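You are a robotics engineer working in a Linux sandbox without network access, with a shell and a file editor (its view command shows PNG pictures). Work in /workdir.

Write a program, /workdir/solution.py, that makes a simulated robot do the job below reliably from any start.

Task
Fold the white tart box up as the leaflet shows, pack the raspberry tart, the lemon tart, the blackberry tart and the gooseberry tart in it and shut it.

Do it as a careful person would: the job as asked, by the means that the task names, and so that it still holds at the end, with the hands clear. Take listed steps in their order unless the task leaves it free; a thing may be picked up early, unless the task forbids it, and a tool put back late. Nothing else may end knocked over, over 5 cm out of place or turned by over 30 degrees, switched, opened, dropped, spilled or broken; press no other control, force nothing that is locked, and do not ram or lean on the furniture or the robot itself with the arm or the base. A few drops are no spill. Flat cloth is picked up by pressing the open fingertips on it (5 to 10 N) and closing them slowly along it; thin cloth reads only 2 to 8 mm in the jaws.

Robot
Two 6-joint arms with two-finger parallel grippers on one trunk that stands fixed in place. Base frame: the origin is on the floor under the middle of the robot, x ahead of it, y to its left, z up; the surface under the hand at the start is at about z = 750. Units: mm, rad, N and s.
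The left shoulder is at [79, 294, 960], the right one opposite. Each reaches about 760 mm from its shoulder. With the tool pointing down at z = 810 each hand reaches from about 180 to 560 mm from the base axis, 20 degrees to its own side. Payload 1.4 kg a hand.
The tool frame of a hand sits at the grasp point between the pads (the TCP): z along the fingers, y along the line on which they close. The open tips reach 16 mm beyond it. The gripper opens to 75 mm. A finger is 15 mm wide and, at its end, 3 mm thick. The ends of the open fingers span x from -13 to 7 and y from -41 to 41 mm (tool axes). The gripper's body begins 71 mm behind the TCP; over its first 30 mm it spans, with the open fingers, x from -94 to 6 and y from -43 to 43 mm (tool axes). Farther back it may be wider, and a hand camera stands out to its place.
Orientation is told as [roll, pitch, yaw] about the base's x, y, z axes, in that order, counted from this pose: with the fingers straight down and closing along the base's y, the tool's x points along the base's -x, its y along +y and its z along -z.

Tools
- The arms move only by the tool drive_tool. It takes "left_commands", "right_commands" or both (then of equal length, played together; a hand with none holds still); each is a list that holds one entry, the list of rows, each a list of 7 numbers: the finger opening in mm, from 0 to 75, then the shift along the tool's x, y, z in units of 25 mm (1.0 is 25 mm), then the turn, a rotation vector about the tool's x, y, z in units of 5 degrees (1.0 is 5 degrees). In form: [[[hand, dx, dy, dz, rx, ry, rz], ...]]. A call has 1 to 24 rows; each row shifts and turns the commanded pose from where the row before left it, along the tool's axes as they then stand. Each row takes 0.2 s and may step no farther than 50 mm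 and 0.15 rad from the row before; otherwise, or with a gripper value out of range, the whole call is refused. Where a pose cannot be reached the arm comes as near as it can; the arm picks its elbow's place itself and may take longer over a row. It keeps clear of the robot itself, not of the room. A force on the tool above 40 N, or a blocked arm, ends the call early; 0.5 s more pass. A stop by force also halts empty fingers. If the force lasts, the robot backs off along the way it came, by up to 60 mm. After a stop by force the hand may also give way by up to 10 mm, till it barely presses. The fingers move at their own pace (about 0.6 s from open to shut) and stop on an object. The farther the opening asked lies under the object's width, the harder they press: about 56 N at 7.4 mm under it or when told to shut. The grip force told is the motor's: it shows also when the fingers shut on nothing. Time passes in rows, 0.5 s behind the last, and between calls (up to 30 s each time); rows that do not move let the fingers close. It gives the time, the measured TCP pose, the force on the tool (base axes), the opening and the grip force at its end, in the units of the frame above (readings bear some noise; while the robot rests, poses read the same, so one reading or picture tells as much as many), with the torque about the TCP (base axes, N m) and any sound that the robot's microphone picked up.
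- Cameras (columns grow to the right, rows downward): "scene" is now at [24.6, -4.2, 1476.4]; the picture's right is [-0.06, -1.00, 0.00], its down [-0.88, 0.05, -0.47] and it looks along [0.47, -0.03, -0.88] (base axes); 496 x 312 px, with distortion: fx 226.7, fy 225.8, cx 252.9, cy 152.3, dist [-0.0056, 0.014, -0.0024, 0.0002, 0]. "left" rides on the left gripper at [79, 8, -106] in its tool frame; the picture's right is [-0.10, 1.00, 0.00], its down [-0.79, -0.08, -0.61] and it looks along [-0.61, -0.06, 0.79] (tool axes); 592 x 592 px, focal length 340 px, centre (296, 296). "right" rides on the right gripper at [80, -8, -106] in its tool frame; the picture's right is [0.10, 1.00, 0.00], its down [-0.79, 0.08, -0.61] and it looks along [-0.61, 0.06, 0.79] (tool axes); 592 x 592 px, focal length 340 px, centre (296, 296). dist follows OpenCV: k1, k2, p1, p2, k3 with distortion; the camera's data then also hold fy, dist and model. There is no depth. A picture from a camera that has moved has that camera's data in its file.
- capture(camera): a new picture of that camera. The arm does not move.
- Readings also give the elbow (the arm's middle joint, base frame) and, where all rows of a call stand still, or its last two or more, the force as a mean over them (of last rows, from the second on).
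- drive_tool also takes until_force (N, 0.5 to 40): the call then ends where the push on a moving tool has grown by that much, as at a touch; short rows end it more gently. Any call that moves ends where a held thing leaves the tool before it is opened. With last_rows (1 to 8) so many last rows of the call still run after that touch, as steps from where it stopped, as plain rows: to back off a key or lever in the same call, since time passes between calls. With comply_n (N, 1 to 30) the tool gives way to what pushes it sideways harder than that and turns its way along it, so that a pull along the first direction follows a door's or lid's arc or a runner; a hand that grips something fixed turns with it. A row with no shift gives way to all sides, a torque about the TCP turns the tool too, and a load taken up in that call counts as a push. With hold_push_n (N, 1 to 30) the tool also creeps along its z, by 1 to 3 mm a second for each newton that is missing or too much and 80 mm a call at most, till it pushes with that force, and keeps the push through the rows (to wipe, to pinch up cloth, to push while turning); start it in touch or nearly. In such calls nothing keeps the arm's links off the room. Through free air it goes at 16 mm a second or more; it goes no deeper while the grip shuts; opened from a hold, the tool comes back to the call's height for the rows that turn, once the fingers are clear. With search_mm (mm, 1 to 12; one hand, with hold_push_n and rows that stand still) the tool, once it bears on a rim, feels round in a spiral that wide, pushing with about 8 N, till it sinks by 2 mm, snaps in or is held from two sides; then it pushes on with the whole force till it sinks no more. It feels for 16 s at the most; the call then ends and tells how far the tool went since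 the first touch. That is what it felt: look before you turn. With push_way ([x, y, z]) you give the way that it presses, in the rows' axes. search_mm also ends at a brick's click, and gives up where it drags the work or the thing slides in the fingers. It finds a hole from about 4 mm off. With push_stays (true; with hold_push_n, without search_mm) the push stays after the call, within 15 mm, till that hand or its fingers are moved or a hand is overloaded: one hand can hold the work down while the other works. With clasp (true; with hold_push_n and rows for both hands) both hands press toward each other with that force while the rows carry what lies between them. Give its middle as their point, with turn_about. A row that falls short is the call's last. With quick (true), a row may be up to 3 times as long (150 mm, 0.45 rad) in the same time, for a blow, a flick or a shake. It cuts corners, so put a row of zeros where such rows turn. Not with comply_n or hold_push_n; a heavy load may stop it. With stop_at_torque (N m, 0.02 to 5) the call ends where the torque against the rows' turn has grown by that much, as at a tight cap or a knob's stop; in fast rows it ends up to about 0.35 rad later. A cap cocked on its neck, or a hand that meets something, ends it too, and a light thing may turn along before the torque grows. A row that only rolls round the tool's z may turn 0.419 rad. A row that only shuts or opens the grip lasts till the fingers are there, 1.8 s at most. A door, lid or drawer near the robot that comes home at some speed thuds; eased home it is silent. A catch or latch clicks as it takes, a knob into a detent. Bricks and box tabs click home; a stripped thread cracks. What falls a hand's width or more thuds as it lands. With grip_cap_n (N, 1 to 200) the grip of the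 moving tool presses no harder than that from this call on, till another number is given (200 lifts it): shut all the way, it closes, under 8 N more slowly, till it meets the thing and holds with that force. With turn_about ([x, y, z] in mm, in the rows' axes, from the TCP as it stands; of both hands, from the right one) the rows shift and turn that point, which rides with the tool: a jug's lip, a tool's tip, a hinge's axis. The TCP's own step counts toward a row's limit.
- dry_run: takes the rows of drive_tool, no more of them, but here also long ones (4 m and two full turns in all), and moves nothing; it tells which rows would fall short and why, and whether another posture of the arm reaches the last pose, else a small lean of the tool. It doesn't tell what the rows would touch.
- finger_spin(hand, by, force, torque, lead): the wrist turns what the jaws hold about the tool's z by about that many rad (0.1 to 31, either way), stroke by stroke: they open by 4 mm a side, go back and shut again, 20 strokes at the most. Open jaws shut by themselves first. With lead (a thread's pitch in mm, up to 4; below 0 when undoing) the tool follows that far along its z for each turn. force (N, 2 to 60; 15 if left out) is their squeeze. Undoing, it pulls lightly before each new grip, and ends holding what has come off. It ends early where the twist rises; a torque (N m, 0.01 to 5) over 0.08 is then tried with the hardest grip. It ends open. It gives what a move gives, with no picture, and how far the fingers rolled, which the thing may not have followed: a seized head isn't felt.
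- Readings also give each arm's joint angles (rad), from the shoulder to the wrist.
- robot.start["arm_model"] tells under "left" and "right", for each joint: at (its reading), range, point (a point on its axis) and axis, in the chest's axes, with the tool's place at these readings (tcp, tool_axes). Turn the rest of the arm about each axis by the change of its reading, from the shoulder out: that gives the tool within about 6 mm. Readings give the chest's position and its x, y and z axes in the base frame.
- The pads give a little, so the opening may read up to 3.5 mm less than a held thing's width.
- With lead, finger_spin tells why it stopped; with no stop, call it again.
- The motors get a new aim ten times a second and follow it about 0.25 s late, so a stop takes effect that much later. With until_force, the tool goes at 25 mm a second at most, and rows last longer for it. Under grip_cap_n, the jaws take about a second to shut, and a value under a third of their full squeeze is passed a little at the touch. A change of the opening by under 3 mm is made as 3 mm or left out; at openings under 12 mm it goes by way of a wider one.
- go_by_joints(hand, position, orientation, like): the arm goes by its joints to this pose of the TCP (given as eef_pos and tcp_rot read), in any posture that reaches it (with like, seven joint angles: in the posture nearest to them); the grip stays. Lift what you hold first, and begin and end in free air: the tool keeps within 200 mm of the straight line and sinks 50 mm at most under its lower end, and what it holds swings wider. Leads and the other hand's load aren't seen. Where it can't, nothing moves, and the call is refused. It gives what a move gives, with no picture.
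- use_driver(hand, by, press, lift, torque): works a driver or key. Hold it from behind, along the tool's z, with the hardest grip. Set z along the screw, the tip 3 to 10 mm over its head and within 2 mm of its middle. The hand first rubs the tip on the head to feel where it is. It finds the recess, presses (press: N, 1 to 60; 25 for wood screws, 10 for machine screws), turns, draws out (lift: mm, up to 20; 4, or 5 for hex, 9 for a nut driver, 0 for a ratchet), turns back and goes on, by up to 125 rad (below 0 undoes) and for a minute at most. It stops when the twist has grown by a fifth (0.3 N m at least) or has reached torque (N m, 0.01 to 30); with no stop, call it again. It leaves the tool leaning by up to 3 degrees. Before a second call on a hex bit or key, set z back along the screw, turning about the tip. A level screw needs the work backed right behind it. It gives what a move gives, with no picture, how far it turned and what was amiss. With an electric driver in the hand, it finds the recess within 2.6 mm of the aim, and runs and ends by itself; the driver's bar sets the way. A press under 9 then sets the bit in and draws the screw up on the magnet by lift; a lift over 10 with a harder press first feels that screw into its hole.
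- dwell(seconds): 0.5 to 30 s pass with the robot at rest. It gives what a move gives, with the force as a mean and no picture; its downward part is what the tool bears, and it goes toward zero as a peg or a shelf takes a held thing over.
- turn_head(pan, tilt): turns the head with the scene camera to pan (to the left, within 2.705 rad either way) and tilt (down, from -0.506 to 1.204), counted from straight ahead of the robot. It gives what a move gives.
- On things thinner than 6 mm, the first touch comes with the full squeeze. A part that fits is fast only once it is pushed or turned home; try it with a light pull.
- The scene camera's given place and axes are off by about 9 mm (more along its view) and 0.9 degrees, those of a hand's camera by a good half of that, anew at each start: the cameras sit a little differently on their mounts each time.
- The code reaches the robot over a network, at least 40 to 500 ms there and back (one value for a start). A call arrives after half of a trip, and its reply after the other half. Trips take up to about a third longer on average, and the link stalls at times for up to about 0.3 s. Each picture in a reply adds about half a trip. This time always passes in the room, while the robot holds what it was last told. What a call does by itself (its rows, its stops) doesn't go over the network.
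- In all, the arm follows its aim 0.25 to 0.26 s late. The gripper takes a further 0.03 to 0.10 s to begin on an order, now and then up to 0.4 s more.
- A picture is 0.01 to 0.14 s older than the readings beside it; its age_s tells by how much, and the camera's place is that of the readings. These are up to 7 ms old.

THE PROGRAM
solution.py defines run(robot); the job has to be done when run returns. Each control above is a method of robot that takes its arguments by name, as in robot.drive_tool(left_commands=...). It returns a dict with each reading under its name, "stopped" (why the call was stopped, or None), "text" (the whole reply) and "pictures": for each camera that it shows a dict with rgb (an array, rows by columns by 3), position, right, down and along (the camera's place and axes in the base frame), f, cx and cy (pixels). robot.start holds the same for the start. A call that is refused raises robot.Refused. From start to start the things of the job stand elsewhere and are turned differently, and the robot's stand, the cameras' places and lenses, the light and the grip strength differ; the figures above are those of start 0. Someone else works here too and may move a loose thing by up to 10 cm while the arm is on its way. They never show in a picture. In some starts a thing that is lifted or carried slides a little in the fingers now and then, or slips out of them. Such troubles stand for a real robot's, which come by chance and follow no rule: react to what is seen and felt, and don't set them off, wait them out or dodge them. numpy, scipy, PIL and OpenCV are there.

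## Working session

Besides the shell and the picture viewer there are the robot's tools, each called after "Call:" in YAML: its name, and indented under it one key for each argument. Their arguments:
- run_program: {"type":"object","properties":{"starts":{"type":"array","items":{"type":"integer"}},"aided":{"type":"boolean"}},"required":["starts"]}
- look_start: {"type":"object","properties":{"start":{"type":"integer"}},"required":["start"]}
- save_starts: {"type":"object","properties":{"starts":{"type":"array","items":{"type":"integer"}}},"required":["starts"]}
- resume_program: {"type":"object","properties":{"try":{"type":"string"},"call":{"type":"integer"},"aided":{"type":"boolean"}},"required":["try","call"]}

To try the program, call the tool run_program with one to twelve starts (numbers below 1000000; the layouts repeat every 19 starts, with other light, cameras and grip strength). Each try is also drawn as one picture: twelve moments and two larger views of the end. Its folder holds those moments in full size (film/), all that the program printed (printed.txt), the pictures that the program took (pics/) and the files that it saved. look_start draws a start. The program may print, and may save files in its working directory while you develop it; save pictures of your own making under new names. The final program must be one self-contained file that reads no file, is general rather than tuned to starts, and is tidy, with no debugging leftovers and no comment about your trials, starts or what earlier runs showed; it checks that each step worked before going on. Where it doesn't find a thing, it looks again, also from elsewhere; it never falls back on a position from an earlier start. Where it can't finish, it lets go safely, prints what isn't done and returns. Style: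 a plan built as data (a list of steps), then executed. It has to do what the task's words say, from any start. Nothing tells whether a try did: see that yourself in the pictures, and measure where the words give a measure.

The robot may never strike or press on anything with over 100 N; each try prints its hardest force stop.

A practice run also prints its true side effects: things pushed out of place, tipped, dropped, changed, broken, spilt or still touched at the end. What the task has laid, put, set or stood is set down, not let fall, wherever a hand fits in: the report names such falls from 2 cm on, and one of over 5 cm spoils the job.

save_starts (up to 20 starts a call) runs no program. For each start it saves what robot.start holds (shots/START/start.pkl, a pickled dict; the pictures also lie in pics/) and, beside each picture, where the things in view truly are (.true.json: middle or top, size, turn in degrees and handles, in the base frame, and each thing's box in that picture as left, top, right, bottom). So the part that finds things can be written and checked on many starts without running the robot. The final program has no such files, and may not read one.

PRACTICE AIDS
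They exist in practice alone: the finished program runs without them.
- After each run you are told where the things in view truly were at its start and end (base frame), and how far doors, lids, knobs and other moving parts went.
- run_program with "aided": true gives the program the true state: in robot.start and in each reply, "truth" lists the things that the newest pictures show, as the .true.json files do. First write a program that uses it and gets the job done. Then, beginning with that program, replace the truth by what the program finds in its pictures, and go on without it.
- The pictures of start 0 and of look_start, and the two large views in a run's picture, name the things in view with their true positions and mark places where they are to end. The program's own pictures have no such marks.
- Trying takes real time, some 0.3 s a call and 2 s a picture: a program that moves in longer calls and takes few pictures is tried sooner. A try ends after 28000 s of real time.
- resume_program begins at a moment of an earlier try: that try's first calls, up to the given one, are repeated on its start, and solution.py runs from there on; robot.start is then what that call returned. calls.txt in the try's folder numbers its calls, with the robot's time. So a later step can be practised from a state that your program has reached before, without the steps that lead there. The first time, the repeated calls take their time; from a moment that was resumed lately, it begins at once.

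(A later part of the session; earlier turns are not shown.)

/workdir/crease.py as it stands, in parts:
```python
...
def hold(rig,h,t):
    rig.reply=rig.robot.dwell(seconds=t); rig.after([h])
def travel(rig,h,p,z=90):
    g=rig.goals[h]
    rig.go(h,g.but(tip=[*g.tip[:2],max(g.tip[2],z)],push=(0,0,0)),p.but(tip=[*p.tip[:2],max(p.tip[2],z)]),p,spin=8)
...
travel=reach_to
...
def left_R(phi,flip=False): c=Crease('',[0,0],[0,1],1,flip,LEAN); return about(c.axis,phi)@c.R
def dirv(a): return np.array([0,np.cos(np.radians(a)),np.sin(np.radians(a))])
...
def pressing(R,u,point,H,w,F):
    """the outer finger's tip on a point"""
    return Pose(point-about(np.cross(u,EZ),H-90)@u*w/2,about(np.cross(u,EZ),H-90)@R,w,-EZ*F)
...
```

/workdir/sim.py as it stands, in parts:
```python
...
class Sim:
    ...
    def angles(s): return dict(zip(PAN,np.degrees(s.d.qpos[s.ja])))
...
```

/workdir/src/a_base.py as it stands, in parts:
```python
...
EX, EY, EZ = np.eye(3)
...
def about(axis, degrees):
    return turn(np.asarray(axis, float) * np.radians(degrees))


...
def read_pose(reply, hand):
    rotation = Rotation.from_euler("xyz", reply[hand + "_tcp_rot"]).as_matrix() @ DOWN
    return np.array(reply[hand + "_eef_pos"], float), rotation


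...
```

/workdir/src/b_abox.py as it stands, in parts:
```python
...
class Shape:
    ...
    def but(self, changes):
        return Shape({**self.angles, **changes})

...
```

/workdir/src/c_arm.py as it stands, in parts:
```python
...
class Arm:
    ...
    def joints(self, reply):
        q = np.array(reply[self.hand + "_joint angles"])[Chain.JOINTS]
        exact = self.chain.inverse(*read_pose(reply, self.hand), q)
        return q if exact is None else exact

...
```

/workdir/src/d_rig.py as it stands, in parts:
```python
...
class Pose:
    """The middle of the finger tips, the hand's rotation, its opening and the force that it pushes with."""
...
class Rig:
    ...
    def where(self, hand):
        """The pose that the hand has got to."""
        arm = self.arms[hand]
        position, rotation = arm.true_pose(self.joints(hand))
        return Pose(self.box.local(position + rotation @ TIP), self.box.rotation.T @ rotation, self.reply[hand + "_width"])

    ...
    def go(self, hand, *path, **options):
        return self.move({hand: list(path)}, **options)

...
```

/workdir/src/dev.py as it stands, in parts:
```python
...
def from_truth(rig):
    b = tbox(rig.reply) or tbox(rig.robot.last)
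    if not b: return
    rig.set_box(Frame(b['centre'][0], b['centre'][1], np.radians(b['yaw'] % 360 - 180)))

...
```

```bash
cd /workdir; S='s/ M\[([^,]*),[^ ]*/ Mx\1/; s/ (FBe|NBe)[0-9]+//g; s/ (FFe8[12]|FS79|NFe8[12]|NS73)//g' ./lg 60
```

```text
/workdir/runs/043_start14
#133 r g[-92,16,120] e[-0.8,-1.0,-0.3] w49 F[0,0,-1] r[0,0,0] Mx-4 G0 B385,-269,752,5 FS80 NS75 
#134 r g[-93,20,84] e[-4.9,-1.0,-0.1] w49 F[1,0,1] r[0,1,0] Mx-6 G0 B385,-269,752,5 FS80 NS75 
  sight 0.88 78 tip[-97.9, 16.5, 84.8] vs truth[-4.5, 4.0, 0.9] yaw-0.9 tilt[0.2, -0.1]
#136 r g[-93,20,24] e[-2.9,0.1,1.1] w49 F[0,-1,2] r[0,1,0] Mx-7 G0 B385,-269,752,5 FS80 NS75 
#137 r g[-93,20,24] e[2.4,1.8,2.0] w2 F[3,-4,5] r[1,-1,0] Mx-9 G53 B380,-269,751,4 FS80 NS88 
#138 r g[-84,20,24] e[2.0,2.1,1.9] w2 F[-5,-2,10] r[1,-2,1] Mx6 G53 B388,-267,751,5 FS80 NS92 
#139 r g[-84,47,62] e[12.7,10.5,-0.0] w2 F[-1,-2,14] r[4,-3,1] Mx95 G53 B397,-242,800,4 tilt32 BW-2 FS80 FW32 NFe88 NS92 
#140 r g[-84,99,76] e[8.1,1.0,4.0] w2 F[2,4,17] r[0,-2,2] Mx57 G53 B387,-214,839,-4 tilt72 BW-2 FFe85 FW72 NFe87 NS85 
#141 r g[-84,99,76] e[7.7,1.0,4.2] w2 F[1,2,16] r[0,-2,2] Mx46 G53 B387,-215,839,-5 tilt72 BW-2 FFe85 FW72 NFe87 NS85 
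#142 r g[-84,31,45] e[6.2,-5.4,-2.0] w2 F[0,0,3] r[-1,-2,0] Mx8 G53 B391,-272,772,2 tilt13 BW-2 FW40 NFe88 NS92 
#143 r g[-84,20,24] e[7.3,-3.6,1.7] w2 F[-1,0,14] r[-1,-2,0] Mx-76 G53 B394,-274,751,4 FW39 NFe88 NS92 
#144 r g[-93,20,104] e[0.5,-1.9,-0.6] w40 F[0,-1,-3] r[0,-1,0] Mx-8 G0 B388,-272,752,4 FW39 NS72 
#145 r g[0,190,87] e[-3.8,-1.6,2.2] w59 F[-1,0,2] r[0,0,0] Mx-1 G0 B388,-272,752,4 FW39 NS72 
#146 r g[0,153,55] e[-6.0,-1.5,-1.1] w59 F[3,5,-2] r[0,0,0] Mx5 G0 B388,-272,752,4 FW39 NS72 
#147 r g[0,138,68] e[-2.1,-0.5,-2.2] w2 F[3,5,-2] r[0,0,0] Mx-2 G53 B389,-278,753,4 tilt1 FW46 IW4 NS72 WT4 
#148 r g[0,88,74] e[-0.8,-4.7,-1.9] w2 F[1,0,5] r[-1,0,-1] Mx-12 G53 B391,-283,752,4 FFe83 FS78 FW68 IW48 NS72 WT15 
#149 r g[0,59,68] e[0.1,-2.4,-0.7] w2 F[-1,5,17] r[0,0,-1] Mx28 G53 B392,-284,752,4 FFe89 FS77 FW87 IW52 NFe94 NS72 WT13 
#150 r g[0,59,68] e[0.1,-2.8,-1.0] w2 F[-2,3,16] r[0,0,-1] Mx34 G53 B392,-284,751,4 FFe89 FS77 FW88 IW52 NFe95 NS72 WT13 
#151 r g[0,50,59] e[0.6,-4.1,-1.8] w18 F[2,2,12] r[0,-1,0] Mx36 G6 B392,-284,751,4 FFe93 FS78 FW91 IW63 NFe103 NS74 WT14 
#152 r g[0,41,49] e[0.4,-0.2,4.6] w28 F[-1,0,18] r[1,-1,-1] Mx52 G6 B392,-284,751,4 FFe93 FS78 FW91 IW68 NFe104 NS75 WT13 
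#153 r g[0,37,41] e[-3.4,1.7,6.4] w40 F[-5,-8,32] r[2,0,0] Mx80 G2 B392,-284,751,4 FFe89 FS78 FW87 IW84 NFe99 NS78 WT9 
#154 r g[-2,32,50] e[0.0,0.0,0.0] w43 F[-3,-4,17] r[0,0,0] Mx34 G0 B392,-284,751,4 FFe94 FS80 FW91 IW88 NFe104 NS81 WT9 stopped in row 3 (right hand): the force on the tool passed its limit at 48 N (t
#155 r g[-2,35,51] e[0.0,0.0,0.0] w46 F[-2,-3,16] r[0,0,0] Mx30 G0 B392,-284,752,4 FFe89 FS80 FW88 IW93 NFe99 NS82 WT9 stopped in row 5 (right hand): the force on the tool passed its limit at 45 N (th
#156 r g[-2,35,51] e[0.5,0.3,-1.4] w46 F[-1,-2,10] r[0,0,0] Mx12 G0 B392,-284,752,4 FFe89 FS81 FW88 IW98 NFe98 NS84 WT9 
#157 r g[0,84,68] e[-1.3,0.9,-4.5] w46 F[-2,-1,0] r[0,0,0] Mx-1 G0 B390,-263,752,4 FS80 FW60 IW87 NS75 WT5 
#158 r g[0,94,98] e[-0.7,-1.2,-5.0] w46 F[1,0,-2] r[0,0,0] Mx6 G0 B390,-264,752,4 FS80 FW51 IW60 NS75 WT2 
#159 r g[0,151,96] e[-2.4,-0.7,-3.9] w75 F[0,0,2] r[0,1,1] Mx-1 G0 B390,-264,752,4 FS80 FW51 IW60 NS75 WT2 
#160 r g[0,151,71] e[-3.3,1.0,-4.8] w75 F[0,-1,3] r[0,1,0] Mx-3 G0 B390,-264,752,4 FS80 FW50 IW67 NS75 WT2 
#161 r g[0,120,73] e[-11.0,-5.4,-8.6] w75 F[4,3,0] r[-1,2,0] Mx-4 G0 B390,-302,752,6 FS80 FW52 IW64 NS75 WT2 
#162 r g[0,87,63] e[-20.1,-13.3,-10.3] w66 F[4,4,-1] r[-3,4,0] Mx-3 G0 B393,-345,752,8 FS80 FW51 IW63 NS75 WT2 
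#163 r g[0,79,37] e[-18.1,-8.8,-9.8] w57 F[0,1,3] r[-2,4,0] Mx-4 G0 B396,-355,752,8 FS80 FW44 IW60 NS75 WT1 
#164 r g[0,82,29] e[-12.2,1.7,-9.0] w41 F[-1,1,2] r[1,3,1] Mx-6 G0 B396,-355,752,8 FS80 FW44 IW60 NS75 WT1 
#165 r g[0,83,23] e[-10.1,-0.8,-8.6] w27 F[0,1,0] r[0,2,0] Mx-5 G0 B396,-355,752,8 FS80 FW44 IW60 NS75 WT1 
#166 r g[0,87,19] e[-7.9,0.2,-6.4] w13 F[3,2,-4] r[0,2,0] Mx-1 G0 B396,-355,752,8 FS80 FW44 IW60 NS75 WT1 
#167 r g[0,87,19] e[-7.4,0.3,-6.4] w0 F[3,0,-2] r[0,1,0] Mx-4 G40 B396,-355,752,8 FS80 FW44 IW60 NS75 WT1 
#168 r g[0,87,19] e[-5.0,1.5,-5.7] w40 F[4,2,-3] r[0,1,0] Mx-5 G0 B396,-355,752,8 FS80 FW44 IW60 NS75 WT1 
#169 r g[0,87,89] e[-0.1,1.9,-4.6] w40 F[1,0,-3] r[1,0,0] Mx-6 G0 B396,-355,752,8 FS80 FW44 IW60 NS75 WT1 
```

```bash
cd /workdir; grep -hE '[NF][FB]e-([4-9]|[0-9][0-9])' runs/*/log.txt | sed -E 's/ (M|r|e)\[[^ ]*//g' | cut -c1-170 | head -20; grep -lE '[NF][FB]e-([4-9]|[0-9][0-9])' runs/*/log.txt; grep -hE ' [NF]S1[3-9][0-9]' runs/*/log.txt | sed -E 's/ (M|r|e)\[[^ ]*//g' | cut -c1-170 | head -20
```

```text
#90 r g[71,0,7] w7 F[-3,-5,21] G52 B346,-202,753,-11 tilt1 FBe-32 FFe-32 FS150 NBe1 
#91 r g[81,0,61] w50 F[1,0,-2] G0 B363,-199,752,-12 FBe-26 FFe-26 FS86 NBe1 NS1 
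#92 r g[92,0,61] w60 F[-6,-3,1] G0 B363,-199,752,-12 FBe-26 FFe-26 FS86 NBe1 NS1 
#93 r g[88,0,17] w60 F[-1,0,2] G0 B363,-199,752,-12 FBe-26 FFe-26 FS86 NBe1 NS1 
#94 r g[88,0,17] w2 F[0,1,4] G53 B353,-197,751,-11 FBe-26 FFe-26 FS84 NS1 
#95 r g[71,0,7] w3 F[-4,-6,24] G52 B353,-198,753,-10 tilt1 FBe-62 FFe-62 FS156 NS1 
#97 r g[81,0,61] w50 F[0,0,-2] G0 B370,-195,752,-12 FBe-36 FFe-36 FS94 NS1 
runs/031_start14/log.txt
#58 r g[79,2,28] w3 F[-3,1,8] G53 B362,-211,751,-17 FBe-2 FFe-2 FS138 NS1 stopped in row 1 (right hand): the force on the tool passed its limit at 46 N (the readings are 
#65 r g[74,0,12] w2 F[-3,0,11] G53 B343,-212,751,-15 FBe-3 FFe-3 FS139 NBe1 NS1 
#70 r g[74,0,12] w2 F[-1,2,8] G53 B341,-210,751,-14 FBe-3 FFe-3 FS138 NBe1 NS1 
#76 r g[74,0,12] w2 F[-1,0,9] G53 B344,-207,751,-13 FBe-3 FFe-3 FS139 NBe1 NS1 
#82 r g[74,0,12] w2 F[-2,1,10] G52 B346,-204,751,-13 FBe-3 FFe-3 FS139 NBe1 NS1 
#90 r g[71,0,7] w7 F[-3,-5,21] G52 B346,-202,753,-11 tilt1 FBe-32 FFe-32 FS150 NBe1 
#95 r g[71,0,7] w3 F[-4,-6,24] G52 B353,-198,753,-10 tilt1 FBe-62 FFe-62 FS156 NS1 
#49 r g[65,0,20] w3 F[-3,0,7] G13 B378,-263,751,6 FS135 NS1 
#50 r g[65,0,20] w3 F[-1,1,6] G13 B378,-263,751,6 FBe-2 FFe-2 FS136 NS1 
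```

```bash
cd /workdir; cat >> crease.py <<'E'
def truth_pose(rig,h,r,H,w,F):
    A=angles(rig.reply); g,a,b=A['FW'],A['WT'],A['IW']
    p=np.array([0,91.6,1.5])+48.9*dirv(g)+6.8*dirv(g+a)+r*dirv(g+a+b)+1.5*dirv(g+a+b-90); T=g+a+b
    return pressing(left_R(0),EY,p,H,w,0).but(push=dirv(np.clip(T+55,262,400))*F),T
E
./x 043 156 <<'E'
global LEAN
LEAN=20
for i in range(9):
    p,T=truth_pose(rig,h,30,90,45,18)
    rig.go(h,p,speed=3); hold(rig,h,6)
    if T>240: break
E
```

```text
runs/043_start14/ck_at_156.pkl
fake ok
```

Call:
resume_program:
  try: "043_start14"
  call: 156
  aided: true

```text
start 14: the program ran to its end; ended at 489 s after 18 calls; force stops 2, the hardest at 48 N; side effects: none; picture: runs/044_start14/film.png
truly, at the start (base frame, mm): white tart box middle [350.0, -206.0, 751.0], turned 161.0 degrees; raspberry tart middle [378.0, 179.0, 763.0], turned -114.0 degrees; white tart box inside top [349.0, -208.0, 753.0], turned 161.0 degrees; lemon tart middle [343.0, 100.0, 763.0], turned -114.0 degrees; blackberry tart middle [456.0, 145.0, 763.0], turned -114.0 degrees; gooseberry tart middle [422.0, 66.0, 763.0], turned -114.0 degrees; small baking sheet middle [400.0, 123.0, 755.0], turned -114.0 degrees; white tart box right front ear middle [284.0, -59.0, 751.0], turned to -0.0 degrees (shut 90.0, open 0.0); white tart box right side middle [245.0, -170.0, 751.0], turned to 0.0 degrees (shut 90.0, open 0.0); white tart box front wall middle [388.0, -96.0, 751.0], turned to -0.0 degrees (shut 90.0, open 0.0); white tart box wall top middle [397.0, -70.0, 751.0], turned to -0.0 degrees (shut 90.0, open 0.0); white tart box inner wall middle [406.0, -44.0, 751.0], turned to 0.0 degrees (shut 90.0, open 0.0);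 white tart box right back ear middle [207.0, -279.0, 751.0], turned to 0.0 degrees (shut 90.0, open 0.0); white tart box left front ear middle [493.0, -131.0, 751.0], turned to -0.0 degrees (shut 90.0, open 0.0); white tart box left side middle [455.0, -242.0, 751.0], turned to 0.0 degrees (shut 90.0, open 0.0); white tart box back wall middle [312.0, -316.0, 751.0], turned to -0.0 degrees (shut 90.0, open 0.0)
truly, at the end (base frame, mm): white tart box middle [371.0, -242.0, 752.0], turned -173.0 degrees; raspberry tart middle [378.0, 179.0, 763.0], turned -114.0 degrees; white tart box inside top [371.0, -244.0, 753.0], turned -173.0 degrees; lemon tart middle [343.0, 100.0, 763.0], turned -114.0 degrees; blackberry tart middle [456.0, 145.0, 763.0], turned -114.0 degrees; gooseberry tart middle [422.0, 66.0, 763.0], turned -114.0 degrees; white tart box inner wall middle [359.0, -134.0, 814.0], turned to 70.7 degrees (shut 90.0, open 0.0); white tart box right front ear middle [296.0, -158.0, 783.0], turned to 82.0 degrees (shut 90.0, open 0.0); white tart box front wall middle [359.0, -136.0, 771.0], turned to 51.6 degrees (shut 90.0, open 0.0); white tart box right side middle [279.0, -253.0, 775.0], turned to 74.9 degrees (shut 90.0, open 0.0); white tart box wall top middle [357.0, -119.0, 793.0], turned to 10.8 degrees (shut 90.0, open 0.0); white tart box left front ear middle [422.0, -144.0, 781.0], turned to 82.4 degrees (shut 90.0, open 0.0); white tart box left side middle [461.0, -232.0, 776.0], turned to 80.4 degrees (shut 90.0, open 0.0); white tart box right back ear middle [315.0, -341.0, 782.0], turned to 81.2 degrees (shut 90.0, open 0.0); white tart box left back ear middle [445.0, -327.0, 780.0], turned to 81.2 degrees (shut 90.0, open 0.0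); white tart box back wall middle [384.0, -358.0, 752.0], turned to -0.0 degrees (shut 90.0, open 0.0)
truly, parts that move: white tart box right front ear turns from 90 (shut) to 0 (open) degrees: -0 at the start, -0 to 104.1 on the way, 82 at the end; white tart box right side turns from 90 (shut) to 0 (open) degrees: 0 at the start, 0 to 92.1 on the way, 74.9 at the end; white tart box front wall turns from 90 (shut) to 0 (open) degrees: -0 at the start, -0 to 91.2 on the way, 51.6 at the end; white tart box wall top turns from 90 (shut) to 0 (open) degrees: -0 at the start, -0.1 to 24.3 on the way, 10.8 at the end; white tart box inner wall turns from 90 (shut) to 0 (open) degrees: 0 at the start, 0 to 119.2 on the way, 70.7 at the end; white tart box right back ear turns from 90 (shut) to 0 (open) degrees: 0 at the start, 0 to 81.6 on the way, 81.2 at the end; white tart box left front ear turns from 90 (shut) to 0 (open) degrees: -0 at the start, -0 to 93.9 on the way, 82.4 at the end; white tart box left side turns from 90 (shut) to 0 (open) degrees: 0 at the start, 0 to 85.7 on the way, 80.4 at the end
```

```bash
cd /workdir; S='s/ M\[([^,]*),[^ ]*/ Mx\1/; s/ (FBe|NBe)[0-9]+//g' ./lg 60
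```

```text
/workdir/runs/044_start14
#157 r g[0,41,51] e[-2.1,-8.0,-6.0] w46 F[2,-3,17] r[-2,1,-1] Mx29 G0 B392,-284,751,4 FFe90 FS84 FW90 IW113 NFe90 NS84 WT17 
#158 r g[0,41,51] e[-22.6,-13.0,-14.2] w46 F[0,-1,4] r[-4,5,-1] Mx7 G0 B379,-273,751,8 FFe90 FS84 FW90 IW116 NFe90 NS84 WT12 
#159 r g[0,43,40] e[-23.2,-10.3,-12.9] w46 F[0,-3,14] r[-3,5,0] Mx19 G0 B379,-273,751,8 FFe90 FS85 FW90 IW118 NFe90 NS85 WT21 
#160 r g[0,43,40] e[-23.8,-7.0,-15.5] w46 F[0,-2,4] r[-2,5,0] Mx-4 G0 B378,-271,751,8 FFe90 FS86 FW90 IW119 NFe90 NS86 WT24 
#161 r g[0,47,34] e[-26.7,13.4,-14.6] w46 F[1,-1,3] r[4,6,0] Mx-6 G0 B371,-242,752,7 FFe83 FS80 FW52 IW71 NFe82 NS75 WT11 
#162 r g[0,47,34] e[-26.8,14.9,-14.8] w46 F[0,0,1] r[4,6,1] Mx-9 G0 B371,-242,752,7 FFe82 FS80 FW52 IW71 NFe82 NS75 WT11 
#163 r g[0,83,69] e[-29.4,-16.1,-17.6] w46 F[-1,-2,-2] r[-4,6,0] Mx6 G0 B371,-242,752,7 FFe82 FS80 FW52 IW71 NFe82 NS75 WT11 
#164 r g[0,83,69] e[-28.8,-15.9,-16.7] w46 F[-1,-1,0] r[-4,6,0] Mx9 G0 B371,-242,752,7 FFe82 FS80 FW52 IW71 NFe82 NS75 WT11 
#165 r g[0,83,69] e[-28.8,-15.9,-16.7] w46 F[0,-1,-1] r[-4,6,0] Mx7 G0 B371,-242,752,7 FFe82 FS80 FW52 IW71 NFe82 NS75 WT11 
#166 r g[0,83,69] e[-28.6,-15.7,-16.5] w46 F[0,0,-1] r[-4,6,0] Mx7 G0 B371,-242,752,7 FFe82 FS80 FW52 IW71 NFe82 NS75 WT11 
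#167 r g[0,83,69] e[-28.6,-15.7,-16.5] w46 F[0,-1,0] r[-4,6,0] Mx6 G0 B371,-242,752,7 FFe82 FS80 FW52 IW71 NFe82 NS75 WT11 
#168 r g[0,83,69] e[-28.4,-15.7,-16.4] w46 F[0,0,-1] r[-4,6,0] Mx5 G0 B371,-242,752,7 FFe82 FS80 FW52 IW71 NFe82 NS75 WT11 
#169 r g[0,83,69] e[-28.4,-15.7,-16.4] w46 F[0,0,-1] r[-4,6,0] Mx4 G0 B371,-242,752,7 FFe82 FS80 FW52 IW71 NFe82 NS75 WT11 
#170 r g[0,83,69] e[-28.4,-15.7,-16.3] w46 F[0,-1,-1] r[-4,6,0] Mx5 G0 B371,-242,752,7 FFe82 FS80 FW52 IW71 NFe82 NS75 WT11 
#171 r g[0,83,69] e[-28.4,-15.7,-16.3] w46 F[0,0,-1] r[-4,6,0] Mx4 G0 B371,-242,752,7 FFe82 FS80 FW52 IW71 NFe82 NS75 WT11 
#172 r g[0,83,69] e[-28.5,-15.7,-16.2] w46 F[0,-1,0] r[-4,6,0] Mx6 G0 B371,-242,752,7 FFe82 FS80 FW52 IW71 NFe82 NS75 WT11 
#173 r g[0,83,69] e[-28.5,-15.7,-16.2] w46 F[0,0,-1] r[-4,6,0] Mx4 G0 B371,-242,752,7 FFe82 FS80 FW52 IW71 NFe82 NS75 WT11 
#174 r g[0,83,69] e[-28.5,-15.7,-16.2] w46 F[0,0,-1] r[-4,6,0] Mx5 G0 B371,-242,752,7 FFe82 FS80 FW52 IW71 NFe82 NS75 WT11 
```

```bash
cd /workdir
cat >> crease.py <<'E'
def front_point(g,u,r,off=3.5):
    wt=np.interp(u,[0,40,125,180],[0,13,17,90])
    h0=np.array([0,91.6,1.5]); h1=h0+48.9*dirv(g); h2=h1+6.8*dirv(g+wt)
    return h2+r*dirv(g+u)+off*dirv(g+u-90),h0,(h1+h2)/2
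def resync(rig,h):
    arm=rig.arms[h]; arm.q,arm.command=arm.joints(rig.reply),read_pose(rig.reply,h); arm.lead=np.zeros(6); rig.trim[h]=np.zeros(3)
    rig.goals[h]=rig.goals[h].but(push=(0,0,0)); rig.goals[h]=rig.where(h)
def straddle(rig,g0,u0,r=33,F=11,drag=.42,lead=5,x=0):
    h='right'; from_truth(rig); P=[]
    for g,u,f,w,ph,k in ((g0,u0-6,0,75,-10,0),(g0+4,u0+6,.4,75,-10,.6),((g0+90)/2+4,u0+14,.7,75,-10,1),(88,max(u0+18,98),1,66,-10,1),(90,115,1,52,-10,.5),(90,135,1,38,-8,0),(90,155,.7,25,-4,0),(90,175,.4,12,0,0)):
        p=front_point(g,u,r,2)[0]+[x,-lead*k*f,0]; P.append(Pose(p+about(EX,ph)@EY*w/2,left_R(ph),w,[0,-F*f*drag*k,-F*f]))
    travel(rig,h,P[0].but(shift=EZ*25),110); rig.go(h,P[0],speed=5)
    for p in P[1:]: rig.go(h,p,speed=2.5,grip_cap_n=200)
    rig.go(h,P[-1].but(width=0),rest=4); hold(rig,h,4)
    rig.go(h,P[-1].but(width=16,push=(0,0,0)),rest=2); rig.go(h,P[-1].but(width=40,push=(0,0,0)),rest=2); rig.go(h,rig.goals[h].but(shift=EZ*70),speed=12)
E
./x 044 162 <<'E'
global LEAN
LEAN=20
g=rig.goals[h]; rig.go(h,g.but(push=(0,0,0),shift=EZ*80),speed=10); resync(rig,h)
straddle(rig,52,82)
E
```

```text
runs/044_start14/ck_at_162.pkl
fake ok
```

Call:
resume_program:
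  try: "044_start14"
  call: 162
  aided: true

```text
start 14: the program ran to its end; ended at 474 s after 15 calls; force stops 6, the hardest at 66 N; side effects: none; picture: runs/045_start14/film.png
truly, at the start (base frame, mm): white tart box middle [350.0, -206.0, 751.0], turned 161.0 degrees; raspberry tart middle [378.0, 179.0, 763.0], turned -114.0 degrees; white tart box inside top [349.0, -208.0, 753.0], turned 161.0 degrees; lemon tart middle [343.0, 100.0, 763.0], turned -114.0 degrees; blackberry tart middle [456.0, 145.0, 763.0], turned -114.0 degrees; gooseberry tart middle [422.0, 66.0, 763.0], turned -114.0 degrees; small baking sheet middle [400.0, 123.0, 755.0], turned -114.0 degrees; white tart box right front ear middle [284.0, -59.0, 751.0], turned to -0.0 degrees (shut 90.0, open 0.0); white tart box right side middle [245.0, -170.0, 751.0], turned to 0.0 degrees (shut 90.0, open 0.0); white tart box front wall middle [388.0, -96.0, 751.0], turned to -0.0 degrees (shut 90.0, open 0.0); white tart box wall top middle [397.0, -70.0, 751.0], turned to -0.0 degrees (shut 90.0, open 0.0); white tart box inner wall middle [406.0, -44.0, 751.0], turned to 0.0 degrees (shut 90.0, open 0.0); white tart box right back ear middle [207.0, -279.0, 751.0], turned to 0.0 degrees (shut 90.0, open 0.0); white tart box left front ear middle [493.0, -131.0, 751.0], turned to -0.0 degrees (shut 90.0, open 0.0); white tart box left side middle [455.0, -242.0, 751.0], turned to 0.0 degrees (shut 90.0, open 0.0); white tart box back wall middle [312.0, -316.0, 751.0], turned to -0.0 degrees (shut 90.0, open 0.0)
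truly, at the end (base frame, mm): white tart box middle [371.0, -286.0, 752.0], turned -172.0 degrees; raspberry tart middle [378.0, 179.0, 763.0], turned -114.0 degrees; white tart box inside top [371.0, -287.0, 753.0], turned -172.0 degrees; lemon tart middle [343.0, 100.0, 763.0], turned -114.0 degrees; blackberry tart middle [456.0, 145.0, 763.0], turned -114.0 degrees; gooseberry tart middle [422.0, 66.0, 763.0], turned -114.0 degrees; white tart box inner wall middle [355.0, -176.0, 815.0], turned to 70.7 degrees (shut 90.0, open 0.0); white tart box wall top middle [353.0, -163.0, 793.0], turned to 4.0 degrees (shut 90.0, open 0.0); white tart box front wall middle [356.0, -180.0, 771.0], turned to 52.4 degrees (shut 90.0, open 0.0); white tart box right front ear middle [293.0, -204.0, 783.0], turned to 82.0 degrees (shut 90.0, open 0.0); white tart box left front ear middle [419.0, -185.0, 781.0], turned to 82.4 degrees (shut 90.0, open 0.0); white tart box right side middle [279.0, -299.0, 775.0], turned to 74.9 degrees (shut 90.0, open 0.0); white tart box left side middle [461.0, -272.0, 776.0], turned to 80.4 degrees (shut 90.0, open 0.0); white tart box right back ear middle [319.0, -387.0, 782.0], turned to 81.1 degrees (shut 90.0, open 0.0); white tart box left back ear middle [448.0, -368.0, 780.0], turned to 81.2 degrees (shut 90.0, open 0.0); white tart box back wall middle [388.0, -401.0, 751.0], turned to -0.0 degrees (shut 90.0, open 0.0)
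truly, parts that move: white tart box right front ear turns from 90 (shut) to 0 (open) degrees: -0 at the start, -0 to 134.8 on the way, 82 at the end; white tart box right side turns from 90 (shut) to 0 (open) degrees: 0 at the start, 0 to 92.2 on the way, 74.9 at the end; white tart box front wall turns from 90 (shut) to 0 (open) degrees: -0 at the start, -0 to 91.7 on the way, 52.4 at the end; white tart box wall top turns from 90 (shut) to 0 (open) degrees: -0 at the start, -0 to 24.3 on the way, 4 at the end; white tart box inner wall turns from 90 (shut) to 0 (open) degrees: 0 at the start, 0 to 119.2 on the way, 70.7 at the end; white tart box right back ear turns from 90 (shut) to 0 (open) degrees: 0 at the start, 0 to 81.5 on the way, 81.1 at the end; white tart box left front ear turns from 90 (shut) to 0 (open) degrees: -0 at the start, -0 to 82.4 on the way, 82.4 at the end; white tart box left side turns from 90 (shut) to 0 (open) degrees: 0 at the start, 0 to 85.7 on the way, 80.4 at the end
```

```bash
cd /workdir; S='s/ M\[([^,]*),[^ ]*/ Mx\1/; s/ (FBe|NBe)[0-9]+//g' ./lg 60
```

```text
/workdir/runs/045_start14
#163 r g[0,47,114] e[-2.0,1.4,-3.8] w46 F[1,1,-3] r[1,1,-1] Mx7 G0 B371,-242,752,7 FS80 FW52 IW71 NFe82 NS75 WT11 
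#164 r g[0,143,92] e[-1.3,-2.5,-0.9] w75 F[-1,0,2] r[-1,1,0] Mx-2 G0 B371,-242,752,7 FS80 FW52 IW71 NFe82 NS75 WT11 
#165 r g[0,143,67] e[-2.0,-3.3,-1.0] w75 F[0,0,2] r[-1,0,0] Mx0 G0 B371,-242,751,7 FS80 FW51 IW73 NFe82 NS75 WT11 
#166 r g[0,131,63] e[-5.1,-6.4,-4.8] w75 F[4,3,0] r[-2,1,0] Mx-6 G0 B368,-247,752,7 FS80 FW55 IW88 NFe82 NS75 WT13 
#167 r g[0,105,56] e[-7.5,-12.3,-3.9] w75 F[4,3,2] r[-3,1,1] Mx-16 G0 B367,-251,751,8 FS79 FW80 IW87 NFe114 NS78 WT13 
#168 r g[0,86,49] e[-9.9,-16.9,-2.8] w67 F[3,7,6] r[-4,2,0] Mx-30 G0 B365,-258,751,8 FS81 FW92 IW85 NFe132 NS87 WT15 
#169 r g[0,82,40] e[-13.0,-21.9,1.7] w52 F[-4,7,28] r[-7,2,1] Mx-81 G1 B365,-257,751,8 FS81 FW92 IW80 NFe134 NS89 WT20 
#170 r g[-13,55,42] e[0.0,0.0,0.0] w43 F[-2,0,18] r[0,0,0] Mx12 G0 B365,-258,751,8 FS82 FW92 IW81 NFe135 NS91 WT22 stopped in row 5 (right hand): the force on the tool passed its limit at 42 N (the re
#171 r g[-12,54,42] e[0.0,0.0,0.0] w41 F[-1,3,16] r[0,0,0] Mx-8 G12 B365,-259,751,8 FS82 FW90 IW95 NFe131 NS92 WT11 stopped in row 12 (right hand): the force on the tool passed its limit at 47 N (the 
#172 r g[-11,52,42] e[0.0,0.0,0.0] w40 F[-2,2,18] r[0,0,0] Mx-5 G19 B366,-261,751,8 FS81 FW90 IW101 NFe127 NS92 WT6 stopped in row 10 (right hand): the force on the tool passed its limit at 49 N (the 
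#173 r g[-10,52,41] e[0.0,0.0,0.0] w48 F[-4,2,12] r[0,0,0] Mx-27 G0 B366,-262,751,8 FS81 FW90 IW100 NFe125 NS92 WT7 stopped in row 4 (right hand): the force on the tool passed its limit at 51 N (the r
#174 r g[-10,52,41] e[0.2,-2.0,-0.1] w41 F[-4,3,13] r[0,0,0] Mx-7 G18 B366,-262,751,8 FS81 FW89 IW108 NFe122 NS92 
#175 r g[-9,52,40] e[0.0,0.0,0.0] w50 F[-3,2,15] r[0,0,0] Mx-35 G0 B366,-262,751,8 FS81 FW89 IW103 NFe121 NS92 WT7 stopped in row 4 (right hand): the force on the tool passed its limit at 66 N (the re
#176 r g[-8,50,39] e[0.0,0.0,0.0] w44 F[-4,2,17] r[0,0,0] Mx5 G16 B366,-262,751,8 FS81 FW89 IW106 NFe120 NS92 WT4 stopped in row 3 (right hand): the force on the tool passed its limit at 62 N (the rea
#177 r g[-8,50,109] e[-1.7,-0.9,-6.5] w40 F[-1,0,-3] r[0,1,0] Mx-1 G0 B371,-286,752,8 FS80 FW52 IW71 NFe82 NS75 WT4 
```

```bash
cd /workdir; for r in 036 037 038; do sed -n '/^def run/,/^RESUME/p' runs/${r}_start14/solution.py | grep -v ^RESUME; done; S='s/ M\[[^ ]*//' ./lg 200 037 | cut -c1-150 | tail -42
```

```text
def run(robot):
    rig,_=restore(robot); h='right'
    from_truth(rig); c=best(rig,h,CR['FS'],138)
    nick(rig,h,c); r=bite(rig,h,c,16); hold(rig,h,3); ease(rig,h,c,r)
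    r=bite(rig,h,c,45,14); rig.go(h,face(c,90,0,r)); carry(rig,h,395,-260,5); overfold(rig,h,c,138,r)
    wall(rig,h,best(rig,h,CR['NS'],130),130)

def run(robot):
    rig,_=restore(robot); h='right'
    from_truth(rig); rig.shape=truth_shape(rig)
    wall(rig,h,best(rig,h,CR['NS'],130),130)

def run(robot):
    rig,_=restore(robot); h='right'
    c=max((variant(CR['NS'],f) for f in (0,1)),key=lambda c:np.trace(c.R.T@rig.goals[h].rotation)); setang(rig,NS=48); sight(rig,h)
    r=bite(rig,h,c,45,14); rig.go(h,face(c,90,0,r)); carry(rig,h,385,-270,7); overfold(rig,h,c,130,r); setang(rig,NS=75)
    rig.go(h,rig.goals[h].but(shift=EZ*40)); sight(rig,h,['near side'],35)
    ears(rig); rig.look('scene')

/workdir/runs/037_start14
NS margins [15, 15]
#53 r g[-98,0,90] e[1.7,-0.8,1.7] w75 F[4,0,0] r[0,0,0] G0 B403,-256,752,7 FBe-1 FFe-1 FS80 NS1 
#54 r g[-106,0,23] e[-7.3,1.0,2.2] w75 F[0,-1,1] r[0,1,0] G0 B403,-256,752,7 FFe-1 FS80 NS1 
  sight 0.85 82 tip[-120.6, 3.7, 25.4] vs truth[-7.4, 2.7, -0.1] yaw-0.7 tilt[0.4, -0.1]
#56 r g[-106,0,7] e[2.8,1.0,1.3] w75 F[-2,0,2] r[0,-1,0] G0 B403,-256,752,7 FBe-1 FFe-1 FS80 NS1 
  sight 0.83 64 tip[-103.8, 0.7, 8.4] vs truth[-8.0, 2.6, -0.3] yaw-0.6 tilt[0.3, 0.1]
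#58 r g[-106,0,6] e[2.5,1.2,1.6] w75 F[-3,-1,2] r[0,0,0] G0 B403,-256,752,7 FBe-1 FFe-1 FS80 NS1 
#59 r g[-106,0,6] e[1.5,-1.1,1.2] w75 F[2,0,1] r[0,0,-1] G0 B403,-256,752,7 FBe-1 FFe-1 FS80 NS1 
#60 r g[-106,0,6] e[0.6,-0.2,1.4] w75 F[3,0,-2] r[0,0,0] G0 B403,-256,752,7 FBe-1 FFe-1 FS80 NS1 
#61 r g[-106,0,1] e[-2.9,0.5,0.5] w74 F[2,-1,23] r[0,0,0] G0 B403,-256,752,7 FBe-1 FS80 NS1 
  sight 0.87 63 tip[-109.9, 1.0, 1.0] vs truth[-9.0, 3.1, -0.8] yaw-0.6 tilt[0.5, 0.1]
#63 r g[-105,0,2] e[-1.5,-0.5,0.5] w60 F[1,0,13] r[0,0,0] G4 B401,-257,751,7 FBe-1 FFe-1 FS80 
#64 r g[-105,0,2] e[-1.8,-0.8,0.4] w60 F[-1,0,17] r[0,0,0] G12 B401,-257,751,7 FBe-1 FFe-1 FS80 
#65 r g[-102,0,16] e[-4.2,0.6,-0.2] w54 F[-9,1,18] r[0,0,0] G8 B402,-257,751,7 FBe-1 FFe-1 FS80 NS35 
#66 r g[-102,0,16] e[-4.2,0.4,-0.2] w54 F[-4,0,18] r[0,0,0] G8 B402,-257,751,7 FBe-1 FFe-1 FS80 NS35 
#67 r g[-109,0,20] e[-5.5,-0.7,1.0] w74 F[0,0,18] r[0,1,0] G0 B402,-256,751,7 FBe-1 FFe-1 FS80 NS16 
#68 r g[-113,0,11] e[-6.3,1.5,0.9] w75 F[3,-1,-2] r[0,1,0] G0 B404,-257,752,7 FFe-1 FS80 NS16 
  sight 0.84 52 tip[-119.5, -0.1, 11.2] vs truth[-7.9, 0.3, -0.7] yaw-0.9 tilt[0.5, 0.0] NS=16/16
#70 r g[-109,0,4] e[0.2,-0.5,0.7] w75 F[-4,0,2] r[0,0,0] G0 B404,-257,752,7 FBe-1 FFe-1 FS80 NS16 
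#71 r g[-112,0,4] e[-0.7,-0.1,0.7] w40 F[3,0,-1] r[0,0,0] G1 B405,-257,751,7 FFe-1 FS80 NS15 
#72 r g[-106,0,34] e[3.7,2.0,3.5] w5 F[-1,-4,8] r[1,-2,0] G52 B406,-257,751,7 FBe-1 FFe-1 FS80 NS68 
#73 r g[-91,0,39] e[1.9,2.0,2.6] w2 F[-4,1,1] r[1,-1,0] G53 B406,-257,752,7 FBe-1 FFe-1 FS80 NS86 
#74 r g[-91,0,39] e[2.2,2.0,2.6] w2 F[-2,0,2] r[1,-1,0] G53 B406,-257,752,7 FBe-1 FFe-1 FS80 NS87 
#75 r g[-114,0,36] e[-1.9,3.0,1.7] w50 F[4,0,-2] r[1,0,0] G0 B424,-257,752,5 FFe-1 FS80 NS48 
  sight 0.84 54 tip[-137.8, 8.1, 37.5] vs truth[-9.7, 7.5, -0.3] yaw-0.6 tilt[0.2, -0.0] NS=48/48
#77 r g[-97,0,14] e[-1.0,1.9,1.0] w73 F[-3,1,2] r[1,-1,0] G0 B424,-257,752,5 FBe-1 FFe-1 FS80 NS48 
#78 r g[-110,0,14] e[-2.0,1.7,1.2] w23 F[3,0,0] r[1,0,0] G0 B423,-257,752,5 FBe-1 FS80 NS47 
#79 r g[-90,0,28] e[-1.6,3.7,2.7] w3 F[-4,0,2] r[1,0,0] G10 B423,-256,757,5 tilt3 FBe-1 FFe-1 FS80 NS84 
    planned = {hand: self.rows_for(hand, path) for hand, path in poses.items()}
                     ~~~~~~~~~~~~~^^^^^^^^^^^^
  File "solution.py", line 630, in rows_for
    raise Trouble(f"the {hand} hand cannot reach {np.round(pose.tip)} of the box")
<run_path>.Trouble: the right hand cannot reach [-68.   0.  23.] of the box
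```

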